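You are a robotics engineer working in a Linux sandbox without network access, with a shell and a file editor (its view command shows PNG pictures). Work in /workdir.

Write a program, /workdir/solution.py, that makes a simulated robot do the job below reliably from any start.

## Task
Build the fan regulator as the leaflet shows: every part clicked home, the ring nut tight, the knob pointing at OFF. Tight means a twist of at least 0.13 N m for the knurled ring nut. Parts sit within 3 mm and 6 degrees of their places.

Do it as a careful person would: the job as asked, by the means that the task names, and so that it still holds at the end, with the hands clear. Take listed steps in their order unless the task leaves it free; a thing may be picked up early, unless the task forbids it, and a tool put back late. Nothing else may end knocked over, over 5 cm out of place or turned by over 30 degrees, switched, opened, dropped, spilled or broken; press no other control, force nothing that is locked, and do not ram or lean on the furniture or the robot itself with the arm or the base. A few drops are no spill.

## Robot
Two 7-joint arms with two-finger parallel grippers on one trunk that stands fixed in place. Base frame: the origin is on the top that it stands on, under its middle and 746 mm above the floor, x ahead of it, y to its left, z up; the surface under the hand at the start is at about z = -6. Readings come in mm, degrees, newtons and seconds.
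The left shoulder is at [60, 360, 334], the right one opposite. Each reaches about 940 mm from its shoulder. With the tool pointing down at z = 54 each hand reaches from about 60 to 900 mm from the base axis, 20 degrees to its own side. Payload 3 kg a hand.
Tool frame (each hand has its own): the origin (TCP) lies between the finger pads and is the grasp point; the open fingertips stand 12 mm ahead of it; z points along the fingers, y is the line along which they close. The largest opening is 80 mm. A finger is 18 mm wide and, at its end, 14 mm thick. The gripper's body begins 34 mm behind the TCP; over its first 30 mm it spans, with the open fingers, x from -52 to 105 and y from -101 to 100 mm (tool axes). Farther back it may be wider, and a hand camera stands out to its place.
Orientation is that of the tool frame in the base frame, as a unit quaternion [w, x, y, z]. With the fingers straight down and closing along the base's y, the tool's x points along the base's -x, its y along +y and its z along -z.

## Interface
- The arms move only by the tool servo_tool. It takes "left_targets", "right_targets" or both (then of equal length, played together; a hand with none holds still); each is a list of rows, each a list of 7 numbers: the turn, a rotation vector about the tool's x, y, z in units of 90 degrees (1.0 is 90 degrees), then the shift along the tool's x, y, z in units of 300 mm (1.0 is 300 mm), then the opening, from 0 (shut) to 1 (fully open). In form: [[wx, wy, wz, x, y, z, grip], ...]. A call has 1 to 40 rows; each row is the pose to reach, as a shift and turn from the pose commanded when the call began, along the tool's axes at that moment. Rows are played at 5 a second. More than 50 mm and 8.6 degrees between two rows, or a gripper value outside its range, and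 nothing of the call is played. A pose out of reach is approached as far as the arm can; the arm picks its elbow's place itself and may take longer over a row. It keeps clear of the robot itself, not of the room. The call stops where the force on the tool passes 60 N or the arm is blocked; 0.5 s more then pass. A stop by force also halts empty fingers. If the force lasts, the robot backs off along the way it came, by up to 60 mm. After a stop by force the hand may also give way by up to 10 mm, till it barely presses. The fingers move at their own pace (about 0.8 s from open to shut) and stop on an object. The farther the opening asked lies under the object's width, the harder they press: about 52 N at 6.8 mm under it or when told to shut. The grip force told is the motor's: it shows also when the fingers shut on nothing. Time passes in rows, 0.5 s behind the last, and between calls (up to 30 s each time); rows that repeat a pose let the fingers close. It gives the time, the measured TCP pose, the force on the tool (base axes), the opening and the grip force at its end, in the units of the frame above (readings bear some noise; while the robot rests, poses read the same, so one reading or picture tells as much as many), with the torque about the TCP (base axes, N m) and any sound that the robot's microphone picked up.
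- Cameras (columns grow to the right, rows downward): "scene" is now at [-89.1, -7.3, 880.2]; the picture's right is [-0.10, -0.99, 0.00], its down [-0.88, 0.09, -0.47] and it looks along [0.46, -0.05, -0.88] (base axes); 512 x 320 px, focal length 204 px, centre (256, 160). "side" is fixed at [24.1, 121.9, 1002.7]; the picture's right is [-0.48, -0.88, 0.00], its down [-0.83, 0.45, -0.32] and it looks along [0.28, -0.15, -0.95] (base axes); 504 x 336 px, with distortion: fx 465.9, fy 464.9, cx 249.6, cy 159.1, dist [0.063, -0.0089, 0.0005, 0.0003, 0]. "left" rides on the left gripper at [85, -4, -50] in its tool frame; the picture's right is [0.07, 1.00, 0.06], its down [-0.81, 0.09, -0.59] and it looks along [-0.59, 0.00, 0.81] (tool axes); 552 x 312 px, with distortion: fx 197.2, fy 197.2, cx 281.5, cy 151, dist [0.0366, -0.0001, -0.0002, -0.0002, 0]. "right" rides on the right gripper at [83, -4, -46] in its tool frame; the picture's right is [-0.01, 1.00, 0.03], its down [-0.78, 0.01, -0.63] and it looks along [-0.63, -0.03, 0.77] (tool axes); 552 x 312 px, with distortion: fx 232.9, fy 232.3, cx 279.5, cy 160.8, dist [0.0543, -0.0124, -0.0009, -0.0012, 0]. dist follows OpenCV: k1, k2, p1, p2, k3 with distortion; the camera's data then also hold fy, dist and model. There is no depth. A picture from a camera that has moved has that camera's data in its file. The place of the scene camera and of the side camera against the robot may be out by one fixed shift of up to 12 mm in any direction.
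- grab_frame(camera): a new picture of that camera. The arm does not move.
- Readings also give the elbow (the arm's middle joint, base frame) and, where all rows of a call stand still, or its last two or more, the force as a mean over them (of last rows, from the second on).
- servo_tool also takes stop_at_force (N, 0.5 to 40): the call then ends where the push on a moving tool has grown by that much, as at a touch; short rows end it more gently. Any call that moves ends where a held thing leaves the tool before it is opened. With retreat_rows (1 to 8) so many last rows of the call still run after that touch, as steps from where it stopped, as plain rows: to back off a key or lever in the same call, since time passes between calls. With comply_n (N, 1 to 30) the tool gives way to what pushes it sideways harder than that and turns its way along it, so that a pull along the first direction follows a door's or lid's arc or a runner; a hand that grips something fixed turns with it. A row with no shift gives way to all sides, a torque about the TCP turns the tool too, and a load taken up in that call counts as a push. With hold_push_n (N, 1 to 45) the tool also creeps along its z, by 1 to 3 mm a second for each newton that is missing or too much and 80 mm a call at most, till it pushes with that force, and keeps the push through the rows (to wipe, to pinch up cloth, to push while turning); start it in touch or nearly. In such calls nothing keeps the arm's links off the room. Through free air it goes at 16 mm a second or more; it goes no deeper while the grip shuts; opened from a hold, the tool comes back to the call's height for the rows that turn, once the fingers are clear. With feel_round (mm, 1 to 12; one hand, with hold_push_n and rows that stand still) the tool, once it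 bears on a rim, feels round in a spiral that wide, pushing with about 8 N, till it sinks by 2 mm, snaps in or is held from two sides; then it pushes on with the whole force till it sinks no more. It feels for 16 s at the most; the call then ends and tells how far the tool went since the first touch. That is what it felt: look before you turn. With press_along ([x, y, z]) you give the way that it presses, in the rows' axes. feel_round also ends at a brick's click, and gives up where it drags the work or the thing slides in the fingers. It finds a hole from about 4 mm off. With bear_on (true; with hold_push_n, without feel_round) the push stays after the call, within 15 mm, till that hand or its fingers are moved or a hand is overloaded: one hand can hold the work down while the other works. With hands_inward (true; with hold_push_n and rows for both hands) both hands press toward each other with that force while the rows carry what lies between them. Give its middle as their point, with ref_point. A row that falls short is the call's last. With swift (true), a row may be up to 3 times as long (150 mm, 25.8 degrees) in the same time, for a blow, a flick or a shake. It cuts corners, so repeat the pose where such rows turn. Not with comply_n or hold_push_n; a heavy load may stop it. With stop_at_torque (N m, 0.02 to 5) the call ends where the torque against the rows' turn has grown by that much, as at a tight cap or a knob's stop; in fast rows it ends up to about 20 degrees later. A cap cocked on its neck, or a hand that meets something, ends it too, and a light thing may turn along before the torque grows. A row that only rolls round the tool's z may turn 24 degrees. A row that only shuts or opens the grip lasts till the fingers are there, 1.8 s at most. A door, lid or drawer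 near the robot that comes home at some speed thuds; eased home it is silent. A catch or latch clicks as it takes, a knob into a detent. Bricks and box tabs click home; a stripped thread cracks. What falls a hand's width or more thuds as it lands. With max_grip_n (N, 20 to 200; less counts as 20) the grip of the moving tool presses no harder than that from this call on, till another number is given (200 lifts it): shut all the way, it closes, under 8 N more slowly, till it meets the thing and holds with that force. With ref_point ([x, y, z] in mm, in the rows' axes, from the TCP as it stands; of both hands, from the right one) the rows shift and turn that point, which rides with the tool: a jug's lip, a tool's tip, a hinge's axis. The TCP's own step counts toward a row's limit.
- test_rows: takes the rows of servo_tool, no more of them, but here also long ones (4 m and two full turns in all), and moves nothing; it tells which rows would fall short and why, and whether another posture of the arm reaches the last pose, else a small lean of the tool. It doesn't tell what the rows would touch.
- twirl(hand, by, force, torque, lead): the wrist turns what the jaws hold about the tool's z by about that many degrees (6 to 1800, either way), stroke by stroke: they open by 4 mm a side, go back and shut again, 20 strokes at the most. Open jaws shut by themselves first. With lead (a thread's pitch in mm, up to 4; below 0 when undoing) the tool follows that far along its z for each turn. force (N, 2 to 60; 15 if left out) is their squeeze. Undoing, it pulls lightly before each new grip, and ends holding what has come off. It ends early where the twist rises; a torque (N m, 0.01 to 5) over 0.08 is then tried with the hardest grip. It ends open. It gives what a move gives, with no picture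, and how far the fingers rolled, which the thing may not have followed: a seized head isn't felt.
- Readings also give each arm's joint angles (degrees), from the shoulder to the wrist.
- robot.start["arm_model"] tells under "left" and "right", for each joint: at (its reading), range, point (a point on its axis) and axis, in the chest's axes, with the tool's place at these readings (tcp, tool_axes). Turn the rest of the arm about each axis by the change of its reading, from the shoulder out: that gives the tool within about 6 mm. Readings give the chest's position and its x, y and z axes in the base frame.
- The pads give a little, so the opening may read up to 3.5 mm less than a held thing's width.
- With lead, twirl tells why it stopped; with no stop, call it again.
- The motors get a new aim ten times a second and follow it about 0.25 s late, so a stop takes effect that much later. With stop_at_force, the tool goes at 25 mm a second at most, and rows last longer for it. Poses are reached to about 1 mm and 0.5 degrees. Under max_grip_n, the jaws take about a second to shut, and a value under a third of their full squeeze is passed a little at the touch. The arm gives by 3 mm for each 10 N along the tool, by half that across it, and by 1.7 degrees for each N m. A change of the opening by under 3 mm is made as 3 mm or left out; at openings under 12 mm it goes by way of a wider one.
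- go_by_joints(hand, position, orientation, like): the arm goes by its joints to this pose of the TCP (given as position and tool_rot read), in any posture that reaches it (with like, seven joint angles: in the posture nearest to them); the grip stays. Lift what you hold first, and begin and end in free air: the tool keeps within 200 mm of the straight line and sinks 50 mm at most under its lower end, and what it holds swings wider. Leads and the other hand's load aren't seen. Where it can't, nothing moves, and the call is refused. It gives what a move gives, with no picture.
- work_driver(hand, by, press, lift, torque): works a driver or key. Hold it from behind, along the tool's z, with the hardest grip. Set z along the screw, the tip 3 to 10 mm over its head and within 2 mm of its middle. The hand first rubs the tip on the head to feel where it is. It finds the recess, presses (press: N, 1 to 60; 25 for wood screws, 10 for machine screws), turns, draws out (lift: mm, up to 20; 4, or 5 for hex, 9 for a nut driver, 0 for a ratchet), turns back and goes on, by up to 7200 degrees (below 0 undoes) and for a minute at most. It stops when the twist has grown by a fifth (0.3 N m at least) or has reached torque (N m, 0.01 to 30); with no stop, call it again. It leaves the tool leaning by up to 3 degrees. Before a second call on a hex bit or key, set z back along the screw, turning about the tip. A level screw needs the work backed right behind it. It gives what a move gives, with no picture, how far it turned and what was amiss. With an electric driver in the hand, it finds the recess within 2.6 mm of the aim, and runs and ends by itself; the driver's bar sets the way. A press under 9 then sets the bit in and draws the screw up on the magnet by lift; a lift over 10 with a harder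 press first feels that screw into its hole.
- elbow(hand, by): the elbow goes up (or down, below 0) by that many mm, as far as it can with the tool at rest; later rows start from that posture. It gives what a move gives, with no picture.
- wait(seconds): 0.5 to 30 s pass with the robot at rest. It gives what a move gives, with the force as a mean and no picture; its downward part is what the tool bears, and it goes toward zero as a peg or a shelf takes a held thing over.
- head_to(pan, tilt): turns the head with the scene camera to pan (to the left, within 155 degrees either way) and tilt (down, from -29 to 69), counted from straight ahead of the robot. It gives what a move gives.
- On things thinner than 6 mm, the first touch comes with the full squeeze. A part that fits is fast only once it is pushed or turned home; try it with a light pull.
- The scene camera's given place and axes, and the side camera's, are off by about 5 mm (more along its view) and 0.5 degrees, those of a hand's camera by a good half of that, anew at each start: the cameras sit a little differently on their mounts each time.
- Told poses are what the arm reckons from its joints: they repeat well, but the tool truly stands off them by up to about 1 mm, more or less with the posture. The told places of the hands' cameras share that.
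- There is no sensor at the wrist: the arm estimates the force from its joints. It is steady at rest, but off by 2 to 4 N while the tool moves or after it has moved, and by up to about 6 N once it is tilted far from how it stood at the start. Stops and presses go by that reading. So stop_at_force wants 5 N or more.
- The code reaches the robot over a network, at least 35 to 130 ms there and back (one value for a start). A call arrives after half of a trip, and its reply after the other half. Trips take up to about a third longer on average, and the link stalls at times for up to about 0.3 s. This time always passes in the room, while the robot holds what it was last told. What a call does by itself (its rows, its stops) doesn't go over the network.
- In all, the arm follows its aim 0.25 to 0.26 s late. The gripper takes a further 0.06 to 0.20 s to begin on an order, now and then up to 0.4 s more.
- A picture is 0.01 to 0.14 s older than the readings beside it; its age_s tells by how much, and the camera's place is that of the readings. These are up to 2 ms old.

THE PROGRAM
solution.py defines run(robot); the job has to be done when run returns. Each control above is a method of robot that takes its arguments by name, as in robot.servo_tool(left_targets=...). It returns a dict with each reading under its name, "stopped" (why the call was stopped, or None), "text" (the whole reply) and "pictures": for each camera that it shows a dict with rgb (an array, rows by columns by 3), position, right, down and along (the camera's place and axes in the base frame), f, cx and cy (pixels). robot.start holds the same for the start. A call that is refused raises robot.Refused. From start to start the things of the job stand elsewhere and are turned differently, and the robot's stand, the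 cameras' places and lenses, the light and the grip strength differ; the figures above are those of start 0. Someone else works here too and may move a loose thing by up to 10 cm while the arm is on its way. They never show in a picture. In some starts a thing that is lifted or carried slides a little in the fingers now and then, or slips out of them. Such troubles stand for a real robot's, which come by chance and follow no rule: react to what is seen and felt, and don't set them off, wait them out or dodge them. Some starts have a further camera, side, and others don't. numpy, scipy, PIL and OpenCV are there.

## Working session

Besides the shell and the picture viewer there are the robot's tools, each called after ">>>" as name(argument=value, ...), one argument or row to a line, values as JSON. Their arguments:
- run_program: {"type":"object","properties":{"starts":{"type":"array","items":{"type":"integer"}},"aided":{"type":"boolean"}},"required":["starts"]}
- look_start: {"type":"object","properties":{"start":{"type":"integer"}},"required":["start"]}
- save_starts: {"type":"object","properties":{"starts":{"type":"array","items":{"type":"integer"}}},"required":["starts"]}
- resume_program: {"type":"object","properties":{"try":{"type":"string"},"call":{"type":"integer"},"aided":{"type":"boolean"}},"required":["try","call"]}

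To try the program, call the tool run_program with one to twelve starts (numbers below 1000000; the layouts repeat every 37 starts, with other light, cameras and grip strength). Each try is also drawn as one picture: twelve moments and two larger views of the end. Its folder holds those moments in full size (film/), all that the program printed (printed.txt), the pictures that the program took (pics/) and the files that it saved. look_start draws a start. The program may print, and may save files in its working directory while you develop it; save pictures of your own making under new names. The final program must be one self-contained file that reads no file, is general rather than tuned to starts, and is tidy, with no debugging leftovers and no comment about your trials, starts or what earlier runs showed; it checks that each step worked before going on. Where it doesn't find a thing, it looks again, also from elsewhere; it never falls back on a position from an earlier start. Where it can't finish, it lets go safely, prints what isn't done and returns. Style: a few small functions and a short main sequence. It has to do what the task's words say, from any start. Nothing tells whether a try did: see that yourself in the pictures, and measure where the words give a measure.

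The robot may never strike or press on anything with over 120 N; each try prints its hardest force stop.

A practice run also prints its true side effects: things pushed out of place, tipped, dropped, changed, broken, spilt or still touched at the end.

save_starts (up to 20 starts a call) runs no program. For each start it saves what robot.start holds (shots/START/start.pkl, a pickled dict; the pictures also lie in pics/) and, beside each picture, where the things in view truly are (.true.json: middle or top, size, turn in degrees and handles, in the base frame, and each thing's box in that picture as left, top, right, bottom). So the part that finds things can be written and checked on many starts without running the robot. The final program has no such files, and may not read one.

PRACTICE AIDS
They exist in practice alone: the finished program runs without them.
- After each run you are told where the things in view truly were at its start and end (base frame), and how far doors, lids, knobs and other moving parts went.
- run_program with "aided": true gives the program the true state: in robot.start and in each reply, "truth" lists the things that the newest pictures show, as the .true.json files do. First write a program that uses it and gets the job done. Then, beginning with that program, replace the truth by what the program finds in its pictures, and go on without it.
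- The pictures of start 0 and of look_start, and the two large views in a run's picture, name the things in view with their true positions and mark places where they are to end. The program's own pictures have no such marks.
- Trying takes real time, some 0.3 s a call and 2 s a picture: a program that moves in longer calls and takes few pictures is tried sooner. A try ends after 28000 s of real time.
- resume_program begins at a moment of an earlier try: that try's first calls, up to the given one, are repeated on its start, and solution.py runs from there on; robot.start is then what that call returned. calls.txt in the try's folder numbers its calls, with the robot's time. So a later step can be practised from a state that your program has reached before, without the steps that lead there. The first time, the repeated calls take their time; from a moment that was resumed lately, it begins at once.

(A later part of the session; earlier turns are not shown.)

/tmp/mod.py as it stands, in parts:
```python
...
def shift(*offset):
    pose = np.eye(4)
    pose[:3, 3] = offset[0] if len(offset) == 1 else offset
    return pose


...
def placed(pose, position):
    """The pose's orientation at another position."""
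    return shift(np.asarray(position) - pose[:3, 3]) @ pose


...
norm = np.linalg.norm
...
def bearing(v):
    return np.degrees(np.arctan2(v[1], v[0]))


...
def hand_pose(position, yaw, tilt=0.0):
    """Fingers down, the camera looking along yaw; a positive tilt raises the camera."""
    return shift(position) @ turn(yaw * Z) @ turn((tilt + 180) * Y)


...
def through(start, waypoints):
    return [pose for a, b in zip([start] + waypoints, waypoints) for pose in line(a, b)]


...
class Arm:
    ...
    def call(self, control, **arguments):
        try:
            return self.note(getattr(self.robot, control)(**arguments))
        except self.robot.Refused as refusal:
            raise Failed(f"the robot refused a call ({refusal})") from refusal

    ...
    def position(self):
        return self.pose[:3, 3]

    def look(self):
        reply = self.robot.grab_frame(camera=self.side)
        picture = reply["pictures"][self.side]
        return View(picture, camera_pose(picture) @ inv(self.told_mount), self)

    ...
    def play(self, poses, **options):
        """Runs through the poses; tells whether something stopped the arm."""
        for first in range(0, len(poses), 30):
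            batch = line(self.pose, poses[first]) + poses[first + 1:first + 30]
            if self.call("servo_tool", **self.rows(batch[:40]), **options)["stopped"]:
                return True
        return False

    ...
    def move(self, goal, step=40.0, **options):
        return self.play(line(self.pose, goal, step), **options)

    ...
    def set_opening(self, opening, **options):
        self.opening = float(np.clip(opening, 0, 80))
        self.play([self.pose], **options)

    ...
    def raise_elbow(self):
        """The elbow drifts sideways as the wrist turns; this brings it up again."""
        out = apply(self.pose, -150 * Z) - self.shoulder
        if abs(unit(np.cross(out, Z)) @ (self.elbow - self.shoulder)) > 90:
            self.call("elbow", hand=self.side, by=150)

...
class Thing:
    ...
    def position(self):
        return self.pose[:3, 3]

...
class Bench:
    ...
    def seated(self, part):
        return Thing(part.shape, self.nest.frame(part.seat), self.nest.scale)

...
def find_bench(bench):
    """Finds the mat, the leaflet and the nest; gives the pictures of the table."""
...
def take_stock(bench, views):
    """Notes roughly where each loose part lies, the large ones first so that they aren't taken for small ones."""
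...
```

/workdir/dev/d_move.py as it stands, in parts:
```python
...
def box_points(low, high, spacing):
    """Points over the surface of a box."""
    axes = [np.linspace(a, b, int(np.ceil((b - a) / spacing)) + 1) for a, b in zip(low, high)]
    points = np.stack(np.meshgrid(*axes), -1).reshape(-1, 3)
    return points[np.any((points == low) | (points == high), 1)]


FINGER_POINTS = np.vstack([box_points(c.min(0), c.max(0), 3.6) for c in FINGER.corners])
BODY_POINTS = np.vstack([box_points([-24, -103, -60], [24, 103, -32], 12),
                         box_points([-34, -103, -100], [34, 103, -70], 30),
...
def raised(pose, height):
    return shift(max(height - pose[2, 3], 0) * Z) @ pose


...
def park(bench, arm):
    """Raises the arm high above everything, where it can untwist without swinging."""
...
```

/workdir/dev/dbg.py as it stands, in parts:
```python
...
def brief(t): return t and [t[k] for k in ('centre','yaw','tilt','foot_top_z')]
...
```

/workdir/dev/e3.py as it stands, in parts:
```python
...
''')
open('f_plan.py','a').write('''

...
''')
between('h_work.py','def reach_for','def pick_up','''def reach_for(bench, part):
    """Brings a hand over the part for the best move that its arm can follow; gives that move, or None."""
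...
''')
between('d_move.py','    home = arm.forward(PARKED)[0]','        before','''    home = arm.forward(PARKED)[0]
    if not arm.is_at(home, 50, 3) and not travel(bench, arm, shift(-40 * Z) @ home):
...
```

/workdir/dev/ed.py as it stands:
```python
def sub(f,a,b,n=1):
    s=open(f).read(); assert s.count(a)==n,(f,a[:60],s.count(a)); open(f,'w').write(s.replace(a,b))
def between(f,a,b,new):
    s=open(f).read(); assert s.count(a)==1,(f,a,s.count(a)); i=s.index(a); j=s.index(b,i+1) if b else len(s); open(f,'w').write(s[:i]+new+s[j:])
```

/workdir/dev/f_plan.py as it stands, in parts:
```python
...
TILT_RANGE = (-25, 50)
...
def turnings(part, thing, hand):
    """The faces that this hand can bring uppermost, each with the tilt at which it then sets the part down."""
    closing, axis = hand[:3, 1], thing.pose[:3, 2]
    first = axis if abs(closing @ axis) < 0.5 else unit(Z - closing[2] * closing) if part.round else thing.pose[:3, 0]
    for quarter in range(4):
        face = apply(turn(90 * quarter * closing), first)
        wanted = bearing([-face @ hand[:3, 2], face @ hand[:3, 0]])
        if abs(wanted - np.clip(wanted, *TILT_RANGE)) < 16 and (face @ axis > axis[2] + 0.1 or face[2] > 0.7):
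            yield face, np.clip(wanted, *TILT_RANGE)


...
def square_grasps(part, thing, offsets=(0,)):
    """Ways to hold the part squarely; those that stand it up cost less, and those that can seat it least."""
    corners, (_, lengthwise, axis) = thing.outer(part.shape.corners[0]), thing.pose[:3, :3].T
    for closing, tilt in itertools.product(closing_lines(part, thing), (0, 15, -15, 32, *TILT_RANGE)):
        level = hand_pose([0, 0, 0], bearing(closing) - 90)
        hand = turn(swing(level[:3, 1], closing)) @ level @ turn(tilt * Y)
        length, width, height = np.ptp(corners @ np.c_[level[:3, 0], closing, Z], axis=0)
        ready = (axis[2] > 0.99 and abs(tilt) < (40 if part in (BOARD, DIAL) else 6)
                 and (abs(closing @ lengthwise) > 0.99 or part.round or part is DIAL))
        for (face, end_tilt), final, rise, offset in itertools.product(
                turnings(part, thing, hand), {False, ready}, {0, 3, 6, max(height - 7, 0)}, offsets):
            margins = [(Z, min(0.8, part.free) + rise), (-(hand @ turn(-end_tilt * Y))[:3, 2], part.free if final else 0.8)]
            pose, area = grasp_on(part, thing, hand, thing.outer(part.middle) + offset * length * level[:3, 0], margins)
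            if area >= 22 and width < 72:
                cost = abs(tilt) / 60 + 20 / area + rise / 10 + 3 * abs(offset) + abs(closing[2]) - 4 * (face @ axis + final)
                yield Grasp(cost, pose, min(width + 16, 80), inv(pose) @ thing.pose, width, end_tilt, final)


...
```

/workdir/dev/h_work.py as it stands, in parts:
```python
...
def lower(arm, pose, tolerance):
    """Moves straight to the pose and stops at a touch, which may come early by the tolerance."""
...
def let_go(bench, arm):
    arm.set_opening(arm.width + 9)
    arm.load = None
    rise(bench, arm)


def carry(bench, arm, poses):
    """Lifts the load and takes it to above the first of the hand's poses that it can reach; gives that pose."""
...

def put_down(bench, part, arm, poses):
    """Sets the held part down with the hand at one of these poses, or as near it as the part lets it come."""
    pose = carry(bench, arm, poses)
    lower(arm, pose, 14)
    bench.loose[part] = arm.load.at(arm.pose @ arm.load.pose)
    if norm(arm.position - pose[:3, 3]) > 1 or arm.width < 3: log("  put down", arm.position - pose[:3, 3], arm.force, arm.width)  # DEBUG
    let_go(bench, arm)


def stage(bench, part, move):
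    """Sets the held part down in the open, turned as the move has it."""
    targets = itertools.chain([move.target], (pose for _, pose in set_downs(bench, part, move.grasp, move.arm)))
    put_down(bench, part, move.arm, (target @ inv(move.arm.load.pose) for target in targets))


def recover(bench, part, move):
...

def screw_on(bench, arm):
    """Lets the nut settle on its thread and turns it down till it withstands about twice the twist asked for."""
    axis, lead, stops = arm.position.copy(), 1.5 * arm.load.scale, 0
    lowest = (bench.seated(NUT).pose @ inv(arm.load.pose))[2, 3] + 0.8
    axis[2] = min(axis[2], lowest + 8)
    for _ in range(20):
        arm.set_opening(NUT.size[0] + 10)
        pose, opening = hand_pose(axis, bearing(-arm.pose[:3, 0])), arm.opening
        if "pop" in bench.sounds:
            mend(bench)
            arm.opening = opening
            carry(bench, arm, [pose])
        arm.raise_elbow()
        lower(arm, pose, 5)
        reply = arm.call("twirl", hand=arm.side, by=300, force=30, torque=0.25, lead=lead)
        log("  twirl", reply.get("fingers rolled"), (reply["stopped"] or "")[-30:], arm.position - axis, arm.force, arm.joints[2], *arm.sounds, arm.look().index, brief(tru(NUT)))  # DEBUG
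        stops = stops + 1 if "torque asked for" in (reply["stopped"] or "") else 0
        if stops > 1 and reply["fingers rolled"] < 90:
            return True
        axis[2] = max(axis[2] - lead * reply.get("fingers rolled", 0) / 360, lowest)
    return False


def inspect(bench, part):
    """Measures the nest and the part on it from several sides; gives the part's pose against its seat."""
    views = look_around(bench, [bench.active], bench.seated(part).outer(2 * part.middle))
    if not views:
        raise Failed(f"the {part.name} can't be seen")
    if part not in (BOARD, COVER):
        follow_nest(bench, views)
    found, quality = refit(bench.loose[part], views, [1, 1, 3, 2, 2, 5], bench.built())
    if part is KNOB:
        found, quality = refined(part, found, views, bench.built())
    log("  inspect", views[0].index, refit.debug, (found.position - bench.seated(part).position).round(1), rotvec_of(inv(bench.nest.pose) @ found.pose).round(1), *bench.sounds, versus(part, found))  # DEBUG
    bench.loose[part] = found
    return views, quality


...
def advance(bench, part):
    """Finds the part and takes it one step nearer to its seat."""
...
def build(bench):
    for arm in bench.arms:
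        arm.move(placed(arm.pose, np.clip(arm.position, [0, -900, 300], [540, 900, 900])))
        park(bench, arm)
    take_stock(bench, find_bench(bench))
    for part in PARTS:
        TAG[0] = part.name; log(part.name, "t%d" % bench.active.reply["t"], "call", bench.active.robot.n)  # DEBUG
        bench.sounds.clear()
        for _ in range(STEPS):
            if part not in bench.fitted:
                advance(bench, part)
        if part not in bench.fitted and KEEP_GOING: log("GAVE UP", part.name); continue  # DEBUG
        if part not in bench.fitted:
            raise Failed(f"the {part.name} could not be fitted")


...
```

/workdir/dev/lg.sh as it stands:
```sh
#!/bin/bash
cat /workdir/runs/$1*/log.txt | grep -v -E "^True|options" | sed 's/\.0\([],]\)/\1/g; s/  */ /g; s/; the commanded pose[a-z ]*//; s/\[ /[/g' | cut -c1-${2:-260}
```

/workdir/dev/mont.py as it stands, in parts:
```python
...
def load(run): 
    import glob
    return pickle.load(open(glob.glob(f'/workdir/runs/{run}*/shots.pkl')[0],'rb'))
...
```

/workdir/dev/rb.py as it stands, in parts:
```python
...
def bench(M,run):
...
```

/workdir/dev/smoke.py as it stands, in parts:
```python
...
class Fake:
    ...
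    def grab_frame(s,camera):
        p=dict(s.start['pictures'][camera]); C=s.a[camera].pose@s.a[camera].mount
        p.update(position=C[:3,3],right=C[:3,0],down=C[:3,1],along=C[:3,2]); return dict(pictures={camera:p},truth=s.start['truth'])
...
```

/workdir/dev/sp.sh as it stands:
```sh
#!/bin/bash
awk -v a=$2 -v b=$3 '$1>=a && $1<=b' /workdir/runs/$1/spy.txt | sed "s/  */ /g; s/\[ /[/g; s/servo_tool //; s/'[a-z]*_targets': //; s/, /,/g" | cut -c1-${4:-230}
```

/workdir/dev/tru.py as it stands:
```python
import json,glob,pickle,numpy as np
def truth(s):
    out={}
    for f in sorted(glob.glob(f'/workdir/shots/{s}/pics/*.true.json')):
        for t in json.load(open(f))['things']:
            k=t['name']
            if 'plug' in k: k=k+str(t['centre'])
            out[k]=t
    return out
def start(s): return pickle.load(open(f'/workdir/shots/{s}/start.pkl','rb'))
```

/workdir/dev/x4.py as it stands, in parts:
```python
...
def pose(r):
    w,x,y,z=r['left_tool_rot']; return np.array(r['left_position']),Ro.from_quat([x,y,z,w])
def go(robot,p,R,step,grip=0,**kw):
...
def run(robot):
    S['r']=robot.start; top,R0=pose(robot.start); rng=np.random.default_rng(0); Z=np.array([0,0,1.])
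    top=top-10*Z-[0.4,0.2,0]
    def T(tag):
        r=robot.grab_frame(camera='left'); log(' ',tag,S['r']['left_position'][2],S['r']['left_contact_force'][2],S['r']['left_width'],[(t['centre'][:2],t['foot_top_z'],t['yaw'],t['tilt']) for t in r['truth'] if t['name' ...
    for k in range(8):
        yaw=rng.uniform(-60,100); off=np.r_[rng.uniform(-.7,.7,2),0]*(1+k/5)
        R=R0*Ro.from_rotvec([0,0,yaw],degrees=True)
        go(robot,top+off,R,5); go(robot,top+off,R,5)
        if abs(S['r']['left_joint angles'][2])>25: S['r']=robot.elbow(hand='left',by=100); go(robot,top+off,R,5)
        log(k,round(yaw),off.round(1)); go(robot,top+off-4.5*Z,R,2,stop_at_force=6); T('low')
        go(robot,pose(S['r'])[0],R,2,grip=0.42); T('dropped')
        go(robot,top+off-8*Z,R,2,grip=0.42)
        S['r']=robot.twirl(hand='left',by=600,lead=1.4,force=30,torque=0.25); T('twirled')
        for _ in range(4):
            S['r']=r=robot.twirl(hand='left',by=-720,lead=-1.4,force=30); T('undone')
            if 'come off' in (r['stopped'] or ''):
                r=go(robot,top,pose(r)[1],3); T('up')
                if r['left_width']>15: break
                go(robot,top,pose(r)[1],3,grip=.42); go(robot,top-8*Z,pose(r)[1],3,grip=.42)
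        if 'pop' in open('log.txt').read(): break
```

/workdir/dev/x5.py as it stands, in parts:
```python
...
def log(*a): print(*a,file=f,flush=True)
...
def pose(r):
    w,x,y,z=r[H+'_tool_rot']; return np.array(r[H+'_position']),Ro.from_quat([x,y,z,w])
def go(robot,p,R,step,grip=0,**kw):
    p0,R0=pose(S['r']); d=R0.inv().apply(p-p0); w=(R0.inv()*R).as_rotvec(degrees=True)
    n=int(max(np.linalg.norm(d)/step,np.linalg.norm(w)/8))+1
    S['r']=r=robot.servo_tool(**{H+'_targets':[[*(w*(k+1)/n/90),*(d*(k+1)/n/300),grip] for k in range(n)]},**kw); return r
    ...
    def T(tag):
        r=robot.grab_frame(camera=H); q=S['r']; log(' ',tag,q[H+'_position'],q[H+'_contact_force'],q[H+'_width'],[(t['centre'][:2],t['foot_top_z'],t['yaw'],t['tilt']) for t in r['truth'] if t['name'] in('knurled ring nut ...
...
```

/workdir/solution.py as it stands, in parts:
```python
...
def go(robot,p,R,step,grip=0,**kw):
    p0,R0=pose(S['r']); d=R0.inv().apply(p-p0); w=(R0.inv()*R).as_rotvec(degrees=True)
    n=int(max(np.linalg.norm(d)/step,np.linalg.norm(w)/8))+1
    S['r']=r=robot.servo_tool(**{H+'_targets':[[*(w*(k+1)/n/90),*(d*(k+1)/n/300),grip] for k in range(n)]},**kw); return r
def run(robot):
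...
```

```bash
cd /workdir/dev; ./lg.sh 040 220
```

```text
 start [309.5, 183.2, 67.7] [-0.3, 1.5, 1.2] 33.5 [([310, 182], [19, 67], -89, 0), ([310, 182], [55, 62], 128, 0)] 
 F5 [309.5, 182.9, 67.5] [-0.2, 1.2, 0] 32.0 [([310, 182], [19, 67], -89, 0), ([310, 182], [55, 62], 68, 0)] 60.0 
 F5 [309.9, 182.4, 66.4] [-0.9, 1.6, 0] 19.8 [([310, 182], [19, 67], -90, 0), ([310, 182], [54, 61], -180, 1)] pop 250.0 it has come off its thread
 F3 [308.6, 182.1, 65.8] [-1.3, 0.8, 0.3] 31.6 [([309, 182], [19, 67], -90, 0), ([309, 182], [53, 60], -119, 0)] 300.0 
 F8 [309, 182, 63.8] [-0.7, -0.1, -0.7] 31.8 [([310, 182], [19, 67], -90, 0), ([310, 182], [51, 58], -58, 0)] 300.0 
 F15 [309.3, 181.7, 62.6] [-1, -0.4, -0.1] 31.8 [([310, 181], [19, 67], -90, 0), ([310, 181], [50, 57], 2, 0)] 300.0 
 F30 [308.2, 181.5, 62] [-1.3, 2, -0.6] 31.3 [([309, 181], [19, 67], -89, 0), ([309, 181], [49, 56], 62, 0)] 300.0 
 F30 [308.2, 181.6, 60.3] [-0.8, 1.6, 0.1] 31.6 [([309, 182], [19, 67], -90, 0), ([309, 182], [48, 55], 122, 0)] 300.0 
```

```bash
cd /workdir/dev; for s in 6 8 10 20 21 22 23 24 26 27 28; do echo -n "$s: "; ./lg.sh 039_start$s 150 | sed -n '/^rotary switch/,/^small cap/p' | grep -E "^ *press" | tr '\n' ' '; ./lg.sh 039_start$s 150 | sed -n '/^knob/,$p' | grep -E "^ *press|inspect" | cut -c1-60| tr '\n' ' '; echo; done
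python - <<'E'
from util import *
for run in ['039_start%d'%s for s in (6,8,10,20,21,22,23,24,25,26,27,28)]:
    S=load(run); last={}
    for i,s in enumerate(S):
        for t in s['truth']:
            if t['name'] in('fan regulator leaflet','regulator kit board','yellow link lead'):
                c=np.array(t['centre']); n=t['name']
                if n in last and 2.5<np.linalg.norm(c-last[n][1])<150: print(run,n,last[n][0],'->',i,s['tag'],c-last[n][1])
                last[n]=(i,c)
E
python - <<'E'
from ed import *
import shutil; shutil.copy('x5.py','x6.py')
between('x6.py',"    for F,by in",None,'''    for d in [(0,1,0),(0,-1,0),(1,0,0),(-1,0,0),(0,0,1)]:
        d=np.array(d,float)
        go(robot,top,R0,3,grip=.42); go(robot,top,R0,3); out=[S['r'].get('heard') or '']
        for k in range(1,9):
            r=go(robot,top+0.8*k*d,R0,1); out.append('%.1f/%.1f'%((pose(r)[0]-top)@d,np.dot(r[H+'_contact_force'],d)))
            if r.get('heard'): out+=[r['heard'],r[H+'_contact_force']]; break
        log(d,*out); T('')
        go(robot,top,R0,1); go(robot,top,R0,3,grip=.42); go(robot,top+24*Z,R0,8,grip=.42); go(robot,top+24*Z,R0,8)
        r=go(robot,top+5*Z,R0,2.5,stop_at_force=6); out=[r[H+'_position'][2],r.get('heard')]
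        for _ in range(6):
            if r.get('heard') or r[H+'_contact_force'][2]>40: break
            r=go(robot,pose(r)[0]-2.5*Z,R0,1.5); out+=[r[H+'_contact_force'][2],r.get('heard') or '']
        log('press',*out); go(robot,top+30*Z,R0,4); go(robot,top+24*Z,R0,4,grip=.42)
''')
E
cp x6.py ../solution.py
```

```text
6:  press snap  press snap  inspect 146 q0.49/0.49 [-0.3 0.3 1.3] [-0. 0. -1.3] snap er 
8:  press 36.3/7 36.3/7 35.5/11 snap  press 68.1/8 67.6/12 66.8/17 snap  inspect 164 q0.53/0.53 [-0.1 -0.1 -0.3] [-0. 0. -1.4] snap  
10:  press 44.4/6 44.2/15 43.0/17 snap  press 72.8/8 72.6/15 71.9/19 snap  inspect 174 q0.52/0.52 [-0.1 -0.2 -0.5] [-0. -0. -0.2] snap 
20:  press 48.4/4 48.2/11 47.1/14 snap  press 77.8/5 75.4/39 74.4/42 snap  inspect 187 q0.53/0.53 [-0.1 0.1 -0.1] [-0. 0. -1.8] snap e 
21:  press 46.7/5 46.3/41 45.2/42 snap  press 74.9/5 74.2/26 73.1/30 snap  inspect 142 q0.50/0.50 [-0.2 -0.1 -0.3] [-0. 0. 12.8] snap   press snap  inspect 148 q0.51/0.52 [0. 0. -0.3] [-0. 0. 0.4] snap err [ 
22:  press 48.7/6 48.3/32 47.5/36 snap  press 77.0/7 76.2/25 75.3/30 snap  inspect 176 q0.50/0.50 [-0.1 -0.2 -0.3] [-0. 0. -0.5] snap  
23:  press 41.6/4 38.9/41 38.0/46 snap  press 73.2/5 70.4/41 69.2/44 snap  inspect 144 q0.52/0.52 [-0.1 -0. -0.4] [-0. 0. -1.9] snap e 
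24:  press 36.7/3 36.7/3 snap  press 69.7/6 66.8/40 65.5/42 snap  inspect 159 q0.55/0.55 [-0.1 0.2 -0.5] [-0. -0. 2.5] snap e 
26:  press 47.5/3 47.5/3 snap  press 76.8/5 76.3/22 75.4/28 snap  inspect 137 q0.65/0.65 [-0.1 0. -0.1] [-0. 0. -0.9] snap er 
27:  press 41.6/6 41.6/6 40.6/12 snap  press 73.2/4 72.5/19 71.6/22 snap  inspect 170 q0.47/0.47 [-0. 0.2 -0.7] [-0. -0. 0.6] snap er 
28:  press 48.1/5 47.9/11 46.7/14 snap  press 76.1/3 76.1/3 75.0/11 snap  inspect 156 q0.50/0.50 [-0.4 -0.1 -0.5] [-0. 0. -0.8] snap  
```

>>> resume_program(
  try="039_start6",
  call=774,
  aided=true,
)

```text
start 6: the program ran to its end; ended at 1313 s after 84 calls; force stops 0; side effects: none; picture: runs/041_start6/film.png
truly, at the start (base frame, mm): dial plate middle [362.0, -90.0, 19.0], turned -165.0 degrees; circuit board middle [347.0, 386.0, 20.0], turned -72.0 degrees; rotary switch middle [238.0, 340.0, 18.0], turned 46.0 degrees; large capacitor middle [351.0, 501.0, 11.0], turned 39.0 degrees; medium capacitor middle [373.0, 270.0, 10.0], turned 173.0 degrees; small capacitor middle [378.0, 303.0, 9.0], turned -112.0 degrees; ceramic resistor middle [192.0, 11.0, 10.0], turned 173.0 degrees; regulator cover middle [361.0, 60.0, 22.0], turned 4.0 degrees; knurled ring nut middle [177.0, -98.0, -2.0], turned -88.0 degrees; regulator knob middle [149.0, 36.0, 3.0], turned 165.0 degrees; fan regulator leaflet middle [557.0, 176.0, 127.0], turned -91.0 degrees; regulator base middle [309.0, 181.0, 15.0], turned -89.0 degrees
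truly, at the end (base frame, mm): dial plate middle [310.0, 182.0, 44.0], turned -89.0 degrees; rotary switch middle [310.0, 182.0, 43.0], turned -88.0 degrees; regulator cover middle [310.0, 182.0, 29.0], turned -89.0 degrees; knurled ring nut middle [310.0, 182.0, 59.0], turned 130.0 degrees; regulator knob middle [149.0, 36.0, 3.0], turned 165.0 degrees; regulator base middle [310.0, 182.0, 15.0], turned -89.0 degrees; regulator kit board middle [300.0, 182.0, 6.0], turned -89.0 degrees; fan regulator leaflet middle [541.0, 171.0, 127.0], turned -95.0 degrees
```

```bash
cd /workdir/dev; ./lg.sh 041 220
```

```text
 start [309.5, 183.2, 67.7] [-0.3, 1.5, 1.2] 33.5 [([310, 182], [19, 67], -89, 0), ([310, 182], [55, 62], 128, 0)] 
[0. 1. 0.] 0.5/-1.0 pop [-2.1, -1, 1.8]
 [309.6, 183.7, 67.8] [-2.1, -1, 1.8] 19.5 [([310, 183], [19, 67], -89, 1), ([310, 183], [55, 62], 129, 1)] pop 
press 78.8 None 3.9 10.8 15.1 21.9 26.5 30.1 
[0. -1. 0.] 0.6/-3.1 1.1/-4.0 2.2/-4.9 pop [-2.1, 4.9, 1.1]
 [309.5, 181, 68] [-2.1, 4.9, 1.1] 19.4 [([310, 180], [19, 67], -89, 1), ([310, 180], [55, 62], 130, 0)] pop 
press 79.2 snap
[1. 0. 0.] 0.8/-1.4 1.3/-1.8 pop [-1.8, 0.6, -1]
 [310.8, 183.4, 67.9] [-1.8, 0.6, -1] 19.5 [([310, 181], [19, 67], -89, 1), ([311, 182], [55, 62], 129, 1)] pop 
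press 78.9 None 6.0 12.8 17.0 23.3 27.5 31.4 
[-1. 0. 0.] 0.2/0.7 pop [-0.7, 0.2, 3.8]
 [309.3, 183.3, 68.5] [-0.7, 0.2, 3.8] 19.4 [([310, 182], [19, 67], -88, 1), ([309, 182], [55, 62], 129, 1)] pop 
press 78.4 None 6.2 12.1 16.7 23.4 27.7 31.7 
[0. 0. 1.] pop 0.4/3.5 0.4/1.4 2.3/-0.4 3.4/-0.2 3.9/-0.3 4.5/-1.4 7.1/0.4 5.4/0.8
 [309.2, 182.6, 73.1] [0, 1.6, 0.8] 19.4 [([309, 181], [20, 68], -89, 0), ([310, 182], [60, 67], 129, 0)] 
press 78.5 snap
```

```bash
cd /workdir/dev; for s in 6 8 10 20 21 22 23 24 26 27 28; do echo -n "$s: "; ./lg.sh 039_start$s 150 | grep "^mat" | sed 's/.*leaflet//'; done; ./sp.sh 039_start6 1 8 | cut -c1-200; python - <<'E'
import tru as TR
s=TR.start(6); print(s['left_position'],s['right_position'],s['left_joint angles'])
from ed import *
sub('x6.py',"**kw); return r","**kw)\n    if r.get('heard'): log('      heard',r['heard'],r[H+'_position'],r[H+'_width'],r[H+'_contact_force'])\n    return r")
E
cp x6.py ../solution.py
```

```text
6:  q0.46 [548.95 173.99 158.03] [[541, 171, 127], -95, 0, [-6, 260]]
8:  q0.47 [573.47 -45.69 161.91] [[573, -46, 123], -106, 0, [-9, 256]]
10:  q0.69 [563.6 83.94 165.84] [[564, 84, 126], -83, 0, [-6, 259]]
20:  q0.59 [558.36 103.04 168.8 ] [[558, 104, 129], -84, 0, [-3, 262]]
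21:  q0.49 [621.88 78.49 168.35] [[620, 83, 129], -100, 0, [-4, 262]]
22:  q0.45 [612.93 55.32 169.97] [[611, 53, 130], -89, 0, [-2, 263]]
23:  q0.48 [597.98 94.92 168.44] [[596, 90, 128], -86, 0, [-5, 261]]
24:  q0.57 [595.69 -33.59 162.65] [[592, -33, 125], -99, 0, [-8, 258]]
26:  q0.43 [593.38 -40.01 163.78] [[586, -45, 130], -102, 0, [-3, 263]]
27:  q0.62 [600.2 195.58 164.65] [[599, 198, 129], -91, 0, [-4, 262]]
28:  q0.66 [590.95 168.57 168.01] [[586, 171, 131], -83, 0, [-2, 264]]
1 t1 r {3} [539.3,8.3,300.4] [-0.1,2.1,1.3] [-0.21,0.0,-0.12] 80.0 0.0 [31,11,7,109,-2,60,38] 
3 t6 r {17} [433.6,-294.3,731.2] [-0.5,3.1,0.6] [-0.36,-0.05,-0.12] 80.0 0.1 [16,-12,-5,69,-1,123,11] 
4 t6 l {1} [448.3,432.2,351.7] [-0.1,-0.2,0.0] [0.01,-0.01,0.01] 80.0 0.1 [-11,-28,0,144,0,64,-11] 
6 t10 l {14} [432.7,293.9,731.7] [0.5,0.6,0.4] [0.05,0.09,0.04] 80.0 0.2 [-5,-13,11,69,3,123,8] 
8 t14 r {18} [450.0,-324.4,216.6] [-0.8,1.6,0.4] [-0.19,0.0,-0.03] 80.0 0.0 [12,-6,-8,141,1,65,4] 
[448.4, 432.1, 351.7] [637.7, 8.2, 260.6] [-11.0, -27.8, 0.5, 143.7, 0.2, 64.2, -10.7]
```

>>> resume_program(
  try="039_start6",
  call=774,
  aided=true,
)

```text
start 6: the program ran to its end; ended at 1318 s after 90 calls; force stops 0; side effects: none; picture: runs/042_start6/film.png
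truly, at the start (base frame, mm): dial plate middle [362.0, -90.0, 19.0], turned -165.0 degrees; circuit board middle [347.0, 386.0, 20.0], turned -72.0 degrees; rotary switch middle [238.0, 340.0, 18.0], turned 46.0 degrees; large capacitor middle [351.0, 501.0, 11.0], turned 39.0 degrees; medium capacitor middle [373.0, 270.0, 10.0], turned 173.0 degrees; small capacitor middle [378.0, 303.0, 9.0], turned -112.0 degrees; ceramic resistor middle [192.0, 11.0, 10.0], turned 173.0 degrees; regulator cover middle [361.0, 60.0, 22.0], turned 4.0 degrees; knurled ring nut middle [177.0, -98.0, -2.0], turned -88.0 degrees; regulator knob middle [149.0, 36.0, 3.0], turned 165.0 degrees; fan regulator leaflet middle [557.0, 176.0, 127.0], turned -91.0 degrees; regulator base middle [309.0, 181.0, 15.0], turned -89.0 degrees
truly, at the end (base frame, mm): dial plate middle [309.0, 180.0, 44.0], turned -89.0 degrees; rotary switch middle [309.0, 180.0, 43.0], turned -89.0 degrees; regulator cover middle [309.0, 180.0, 29.0], turned -89.0 degrees; knurled ring nut middle [309.0, 180.0, 58.0], turned 132.0 degrees; regulator knob middle [149.0, 36.0, 3.0], turned 165.0 degrees; regulator base middle [309.0, 180.0, 15.0], turned -89.0 degrees; regulator kit board middle [300.0, 181.0, 6.0], turned -89.0 degrees; fan regulator leaflet middle [541.0, 171.0, 127.0], turned -95.0 degrees
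```

```bash
cd /workdir/dev; ./lg.sh 042 220
```

```text
 start [309.5, 183.2, 67.7] [-0.3, 1.5, 1.2] 33.5 [([310, 182], [19, 67], -89, 0), ([310, 182], [55, 62], 128, 0)] 
 heard pop [309.8, 184.5, 67.9] 19.5 [-2.2, -4.5, 4.6]
[0. 1. 0.] 0.0/-1.1 1.3/-4.5 pop [-2.2, -4.5, 4.6]
 [309.8, 184.5, 67.9] [-2.2, -4.5, 4.6] 19.5 [([310, 183], [19, 67], -89, 2), ([310, 184], [55, 63], 129, 2)] pop 
 heard snap [309.2, 184, 66.9] 33.5 [-0.4, 1.1, -0.2]
press 78.6 None 5.9 12.6 17.2 23.9 28.5 33.1 
 heard pop [309.7, 183.3, 67.9] 19.4 [-2.2, -0.4, 3.7]
[0. -1. 0.] pop 0.5/-1.6 0.9/-2.3 2.1/-3.7 2.5/-6.2 3.1/-7.5 3.6/-10.4 5.3/-12.1 5.5/-13.8
 [309.3, 177.7, 68.8] [-2.2, 13.8, 6] 19.3 [([310, 179], [19, 68], -89, 4), ([310, 178], [55, 64], 131, 4)] 
 heard snap [310, 183.6, 78.6] 0.0 [-0.4, 0.9, -0.3]
press 78.6 snap
 heard pop [309.9, 183.1, 67.9] 19.3 [-3.2, 1.4, 3.4]
[1. 0. 0.] 0.1/-1.3 0.4/-3.2 pop [-3.2, 1.4, 3.4]
 [309.9, 183.1, 67.9] [-3.2, 1.4, 3.4] 19.3 [([309, 180], [19, 67], -88, 0), ([309, 180], [55, 62], 132, 0)] pop 
 heard snap [309.5, 182.9, 66.7] 33.3 [-0.4, 0.5, 0.1]
press 78.6 None 5.7 12.3 16.0 22.8 27.2 31.9 
 heard pop [308.5, 182.7, 68.5] 19.5 [-1, -0.3, 2.4]
[-1. 0. 0.] 1.0/1.0 pop [-1, -0.3, 2.4]
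 [308.5, 182.7, 68.5] [-1, -0.3, 2.4] 19.5 [([308, 181], [20, 68], -88, 1), ([308, 181], [56, 63], 132, 1)] pop 
 heard snap [310.2, 184.1, 79.2] 0.0 [0, 1.7, 0.2]
press 79.2 snap
[0. 0. 1.] 0.9/-0.4 0.9/-0.6 1.4/-4.0 4.2/-1.9 3.9/-2.1 5.0/-2.0 5.8/-1.4 5.6/-1.4
 [309.6, 183.3, 73.3] [-1.4, 1.8, -1.4] 19.3 [([309, 181], [19, 67], -89, 0), ([309, 180], [60, 67], 132, 0)] 
 heard pop [309.6, 182.4, 68.6] 19.2 [-2, 2, 0.9]
 heard snap [309.2, 183.2, 67.5] 33.2 [-1.9, 2, 0.4]
press 78.5 None 5.7 12.3 16.1 23.2 26.7 30.9 
```

```bash
cd /workdir/dev; ./sp.sh 039_start27 219 232 | cut -c1-160; python - <<'E'
from ed import *
import shutil; shutil.copy('x6.py','x7.py')
between('x7.py',"    def T(tag)",None,'''    def T(tag):
        r=robot.grab_frame(camera=H); q=S['r']; log(' ',tag,q[H+'_position'],q[H+'_contact_force'],q[H+'_width'],[(t['centre'],t['foot_top_z'],t['yaw'],t['tilt']) for t in r['truth'] if t['name'] in('small capacitor',)],q.get('heard') or '',(q['stopped'] or '')[:26])
    T('start')
    go(robot,top+20*Z,R0,10,grip=.27); T('up')
    go(robot,top,R0,10,grip=.27); T('down')
    go(robot,top,R0,10); T('shut')
    go(robot,top,R0,10,grip=.3); T('open')
    go(robot,top+20*Z,R0,10,grip=.3); T('up')
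    go(robot,top-4*Z,R0,3,grip=.3,stop_at_force=8); T('press')
    go(robot,pose(S['r'])[0],R0,10,grip=.6); T('open')
    go(robot,top+20*Z,R0,10,grip=.6); T('up')
''')
E
cp x7.py ../solution.py
```

```text
219 t377 r {1} [329.3,252.8,21.7] [-0.5,0.3,0.1] [0.04,0.05,0.03] 30.5 0.1 [62,47,5,97,-6,36,-19] 
220 t378 r {1} [329.8,251.9,20.8] [-0.7,0.7,0.0] [-0.09,0.05,0.0] 30.5 0.1 [62,47,5,97,-6,36,-20] 
221 t378 r {1} [328.7,252.2,20.4] [0.4,0.8,0.0] [-0.2,0.01,0.13] 30.5 0.0 [62,47,5,97,-6,36,-19] 
222 t379 r {1} [328.5,252.4,21.4] [0.5,1.0,-0.8] [-0.16,0.0,0.11] 30.5 0.0 [62,47,5,97,-6,37,-19] 
223 t380 r {1} [329.4,252.5,21.4] [-0.9,-0.4,-0.1] [0.14,-0.25,0.06] 12.8 41.7 [62,47,5,97,-6,36,-20] 
224 t382 r {4} [329.1,252.1,74.5] [-0.4,-0.1,-1.3] [0.06,0.03,0.0] 12.8 42.2 [61,41,6,99,-6,40,-20] 
226 t385 r {12} [275.7,-47.3,75.5] [0.4,0.2,-0.2] [0.02,0.03,-0.12] 12.8 42.2 [60,7,-4,159,1,14,24] 
227 t387 r {7,'stop_at_force': 8} [276.4,-47.0,21.8] [0.5,0.0,-0.3] [-0.12,-0.02,0.14] 12.8 41.9 [58,19,-1,156,4,4,23] 
228 t388 r {1} [276.3,-47.1,21.6] [0.0,-0.9,0.3] [-0.01,0.04,0.07] 12.8 42.4 [56,19,0,157,4,4,22] 
229 t390 r {1} [276.3,-47.1,21.6] [0.0,-1.0,0.3] [0.0,0.02,0.09] 21.8 0.0 [56,19,0,157,4,4,22] 
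230 t391 r {4} [276.6,-47.6,72.8] [-1.2,0.6,-0.5] [-0.04,-0.25,-0.04] 21.8 0.0 [61,8,-5,159,4,13,22] 
232 t394 r {3} [288.4,-42.6,74.0] [-1.4,0.5,0.3] [0.0,-0.01,-0.14] 79.4 0.0 [61,9,-6,157,3,14,22] 
```

>>> resume_program(
  try="039_start27",
  call=229,
  aided=true,
)

```text
start 27: the program ran to its end; ended at 401 s after 17 calls; force stops 0; side effects: the hand isn't clear of fr small; picture: runs/043_start27/film.png
truly, at the start (base frame, mm): dial plate middle [409.0, -103.0, 21.0], turned -158.0 degrees; circuit board middle [384.0, 363.0, 22.0], turned -85.0 degrees; rotary switch middle [264.0, 525.0, 9.0], turned 105.0 degrees; large capacitor middle [248.0, 417.0, 13.0], turned 7.0 degrees; medium capacitor middle [285.0, 380.0, 12.0], turned 160.0 degrees; small capacitor middle [329.0, 253.0, 11.0], turned 179.0 degrees; ceramic resistor middle [237.0, 2.0, 12.0], turned -155.0 degrees; terminal block middle [250.0, 167.0, 12.0], turned -47.0 degrees; regulator cover middle [374.0, -4.0, 24.0], turned 80.0 degrees; knurled ring nut middle [278.0, -124.0, 11.0], turned -154.0 degrees; regulator knob middle [193.0, 120.0, 5.0], turned -11.0 degrees; fan regulator leaflet middle [599.0, 198.0, 129.0], turned -91.0 degrees; yellow link lead middle [267.0, 687.0, -2.0]; regulator base middle [354.0, 162.0, 17.0], turned -88.0 degrees; regulator kit board middle [345.0, 162.0, 8.0], turned -88.0 degrees
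truly, at the end (base frame, mm): dial plate middle [409.0, -103.0, 21.0], turned -158.0 degrees; circuit board middle [355.0, 163.0, 22.0], turned -88.0 degrees; rotary switch middle [355.0, 163.0, 45.0], turned -88.0 degrees; large capacitor middle [248.0, 418.0, 13.0], turned 7.0 degrees; medium capacitor middle [285.0, 380.0, 12.0], turned 160.0 degrees; small capacitor middle [279.0, -51.0, 11.0], turned 120.0 degrees; ceramic resistor middle [237.0, 2.0, 12.0], turned -155.0 degrees; terminal block middle [250.0, 167.0, 12.0], turned -47.0 degrees; regulator cover middle [374.0, -4.0, 24.0], turned 80.0 degrees; knurled ring nut middle [278.0, -124.0, 11.0], turned -154.0 degrees; regulator knob middle [193.0, 120.0, 5.0], turned -11.0 degrees; regulator kit board middle [345.0, 162.0, 8.0], turned -88.0 degrees; regulator base middle [355.0, 163.0, 17.0], turned -88.0 degrees; yellow link lead middle [299.0, -351.0, -1.0]; yellow link plug middle [254.0, -384.0, 1.0], turned 96.0 degrees; yellow link plug middle [216.0, -391.0, 1.0], turned 128.0 degrees
```

```bash
cd /workdir/dev; ./lg.sh 043 220
```

```text
 start [276.4, -47.1, 21.5] [0, -1, 0.3] 21.8 [([278, -50, 12], [8, 16], -57, 94)] 
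 up [276.4, -47.8, 41.3] [-0.4, 0.3, -2.4] 21.8 [([278, -51, 32], [28, 36], -56, 93)] 
 down [276.1, -46.8, 21.3] [-0.8, 0.8, 3.3] 21.8 [([278, -50, 12], [8, 17], -59, 95)] 
 shut [277.2, -46.4, 21.5] [-0.1, 1.1, -0.6] 13.0 [([277, -46, 12], [8, 16], -57, 92)] 
 open [276, -47.4, 21.7] [-0.5, 0.8, 0] 23.9 [([278, -52, 12], [8, 16], -59, 91)] 
 up [276.4, -47.5, 41.3] [-0.6, 1.4, -0.9] 23.9 [([279, -52, 31], [27, 35], -44, 91)] 
 press [276.7, -47.6, 20.1] [0.6, 2.1, -0.3] 23.9 [([279, -51, 11], [8, 15], 149, 90)] stopped in row 8 (right ha
 open [276.7, -47.5, 20] [0.3, 1.8, -0.3] 47.9 [([279, -51, 11], [8, 15], 139, 90)] 
 up [275.8, -47, 41.2] [0.2, 1, -1.1] 47.9 [([279, -51, 11], [8, 15], 120, 90)] 
```

```bash
cd /workdir/dev; mkdir -p old/v39; cp [a-h]_*.py old/v39/; python - <<'E'
from ed import *
sub('d_move.py',"box_points([-24, -103, -60], [24, 103, -32], 12),","box_points([-24, -103, -60], [24, 103, -32], 7),")
sub('f_plan.py','''    """The faces that this hand can bring uppermost, each with the tilt at which it then sets the part down."""''',
'''    """The faces that this hand can bring uppermost, with its tilt at setting down and the angle left to topple."""''')
sub('f_plan.py','''        if abs(wanted - np.clip(wanted, *TILT_RANGE)) < 16 and (face @ axis > axis[2] + 0.1 or face[2] > 0.7):
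            yield face, np.clip(wanted, *TILT_RANGE)
''','''        tilt = np.clip(wanted, *TILT_RANGE)
        upends = face @ axis > 0.99
        if abs(wanted - tilt) < (34 if part is SWITCH and upends else 16) and (face @ axis > axis[2] + 0.1 or face[2] > 0.7):
            yield face, tilt, abs(wanted - tilt)
''')
sub('f_plan.py',"(0, 15, -15, 32, *TILT_RANGE)):","(0, 15, -15, 32, *TILT_RANGE, 57)):")
sub('f_plan.py',"for (face, end_tilt), final,","for (face, end_tilt, topple), final,")
sub('f_plan.py',"cost = abs(tilt) / 60 + 20 / area + rise / 10 + 3 * abs(offset) + abs(closing[2]) - 4 * (face @ axis + final)",
"""cost = (abs(tilt) / 60 + 20 / area + rise / 10 + 3 * abs(offset) + abs(closing[2])
                        + max(topple - 16, 0) / 8 - 4 * (face @ axis + final))""")
between('h_work.py',"def screw_on","def inspect",'''def screw_on(bench, arm):
    """Lets the nut settle on its thread and turns it down till it withstands about twice the twist asked for."""
    axis, lead, stops, rolled = arm.position.copy(), 1.5 * arm.load.scale, 0, 0
    lowest = (bench.seated(NUT).pose @ inv(arm.load.pose))[2, 3] + 0.8
    first = min(axis[2], lowest + 8)
    while rolled < 6000:
        axis[2] = max(first - lead * rolled / 360, lowest)
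        arm.set_opening(NUT.size[0] + 10)
        arm.raise_elbow()
        lower(arm, hand_pose(axis, bearing(-arm.pose[:3, 0])), 5)
        reply = arm.call("twirl", hand=arm.side, by=300, force=30, torque=0.25, lead=lead)
        log("  twirl", reply.get("fingers rolled"), (reply["stopped"] or "")[-30:], arm.position - axis, arm.force, arm.joints[2], *arm.sounds, arm.look().index, brief(tru(NUT)))  # DEBUG
        stops = stops + 1 if "torque asked for" in (reply["stopped"] or "") else 0
        if stops > 1 and reply["fingers rolled"] < 90:
            return True
        rolled += max(reply.get("fingers rolled", 0), 40)
    return False


''')
sub('h_work.py','''        arm.move(placed(arm.pose, np.clip(arm.position, [0, -900, 300], [540, 900, 900])))
''','''        lifted = raised(arm.pose, 320)
        arm.play(through(arm.pose, [lifted, shift(min(540 - lifted[0, 3], 0) * X) @ lifted]))
''')
between('h_work.py',"def put_down","def stage",'''def put_down(bench, part, arm, poses):
    """Sets the held part down with the hand at one of these poses; again and more firmly if it clings to a pad."""
    pose, load = carry(bench, arm, poses), arm.load
    for depth in (0, 3, 3, 3):
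        lower(arm, shift(-depth * Z) @ pose, 14)
        bench.loose[part] = load.at(arm.pose @ load.pose)
        if norm(arm.position - pose[:3, 3]) > 1 or arm.width < 3 or depth: log("  put down", "CLINGS" * bool(depth), arm.position - pose[:3, 3], arm.force, arm.width)  # DEBUG
        let_go(bench, arm)
        arm.set_opening(0)
        if arm.width < 3:
            break
    arm.set_opening(80)


''')
E
cat > only.py <<'E'
def build(bench):
    for arm in bench.arms:
        lifted = raised(arm.pose, 320)
        arm.play(through(arm.pose, [lifted, shift(min(540 - lifted[0, 3], 0) * X) @ lifted]))
        park(bench, arm)
    take_stock(bench, find_bench(bench))
    TAG[0]=ONLY.name
    for _ in range(5): advance(bench,ONLY)
def mount(*a):
    log("FINAL GRASP"); raise SystemError
E
cat s2.py; ./lg.sh 038_start45 150 | grep -v " short " | grep -E "nut|locate|FAILED" | head -20
```

```text
from rb import *
import glob,multiprocessing as mp,re
np.set_printoptions(precision=1,suppress=True)
def job(run):
    M=full(); M.log=lambda *a:None; M.versus=lambda *a:''; V,survey,B=bench(M,run); out=[run]; T=TR.truth(int(run.split('start')[1])%37); T={**T,**survey[-1].T}
    M.take_stock(B,survey)
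    for p in M.PARTS:
        t=T.get(TN.get(p.name,p.name)); th=B.loose.get(p)
        e=np.linalg.norm(th.outer(p.shape.high[2]/2*M.Z)-t['centre']) if th and t else 999
        if e>8: out.append('%s %.0f;'%(p.name,e))
    out.append('| seated:'); log=open('/workdir/runs/%s/log.txt'%run).read(); stock=dict(B.loose)
    for k,p in enumerate(M.PARTS):
        m=re.search(r'inspect (\d+)',log[log.index('\n'+p.name+' t'):]); i=int(m.group(1)); vs=V[i:i+3]
        if vs[0].tag!=p.name: continue
        B.fitted=M.PARTS[:k]; B.active=vs[0].arm; M.follow_nest(B,vs); B.handled={p}; B.loose={o:t for o,t in stock.items() if o not in M.PARTS[:k+1] and o.size.prod()>p.size.prod()}; S=B.sights(vs); th=M.search(p,S,B)
        if th is None: out.append(p.name[:5]+':none'); continue
        t2,q=M.measure(p,S,B,th.outer(p.middle)); th=t2 or th; B.loose={p:th}
        out.append('%s:%.2f%s'%(p.name[:5],q,'' if M.sits_right(B,p) else '!%.0f'%np.linalg.norm(th.position-B.seated(p).position))); B.loose={}
    return ' '.join(out)
if __name__=='__main__':
    runs=sorted(d.split('/')[-1] for d in glob.glob('/workdir/runs/%s*'%sys.argv[1]))
    with mp.Pool(2) as P:
        for o in P.imap(job,runs): print(o,flush=True)
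 stock ring nut [0.21, -0.05, 0.21, 0.05] err [193.8 764.4 8.5] tilt 76/0
 locate ['l20', 'l22'] q0.37 a0.74 err [192.4 766.3 4.2] tilt 103/0
 FAILED the ring nut is not where it seemed to be t180 call 101
 stock ring nut [0.04, -0.04, 0.08, 0.09] err [62.1 -194.3 7.2] tilt 54/0
 locate ['r34', 'r36'] q0.32 a0.22 err [61.9 -198.5 7. ] tilt 94/0
 FAILED the ring nut is not where it seemed to be t278 call 160
 stock ring nut [0.05, 0, 0.11, 0.02] err [193.6 764.4 7.6] tilt 59/0
 locate ['l48', 'l50'] q0.32 a0.53 err [193.8 765.5 8.9] tilt 91/0
 FAILED the ring nut is not where it seemed to be t396 call 233
 stock ring nut [0.1, 0, 0.04, 0.02] err [0.9 0.4 5. ] tilt 86/0
 locate ['r62', 'r64'] q0.72 a0.71 err [-0.6 0.2 0.7] tilt 0/0 yaw 90
```

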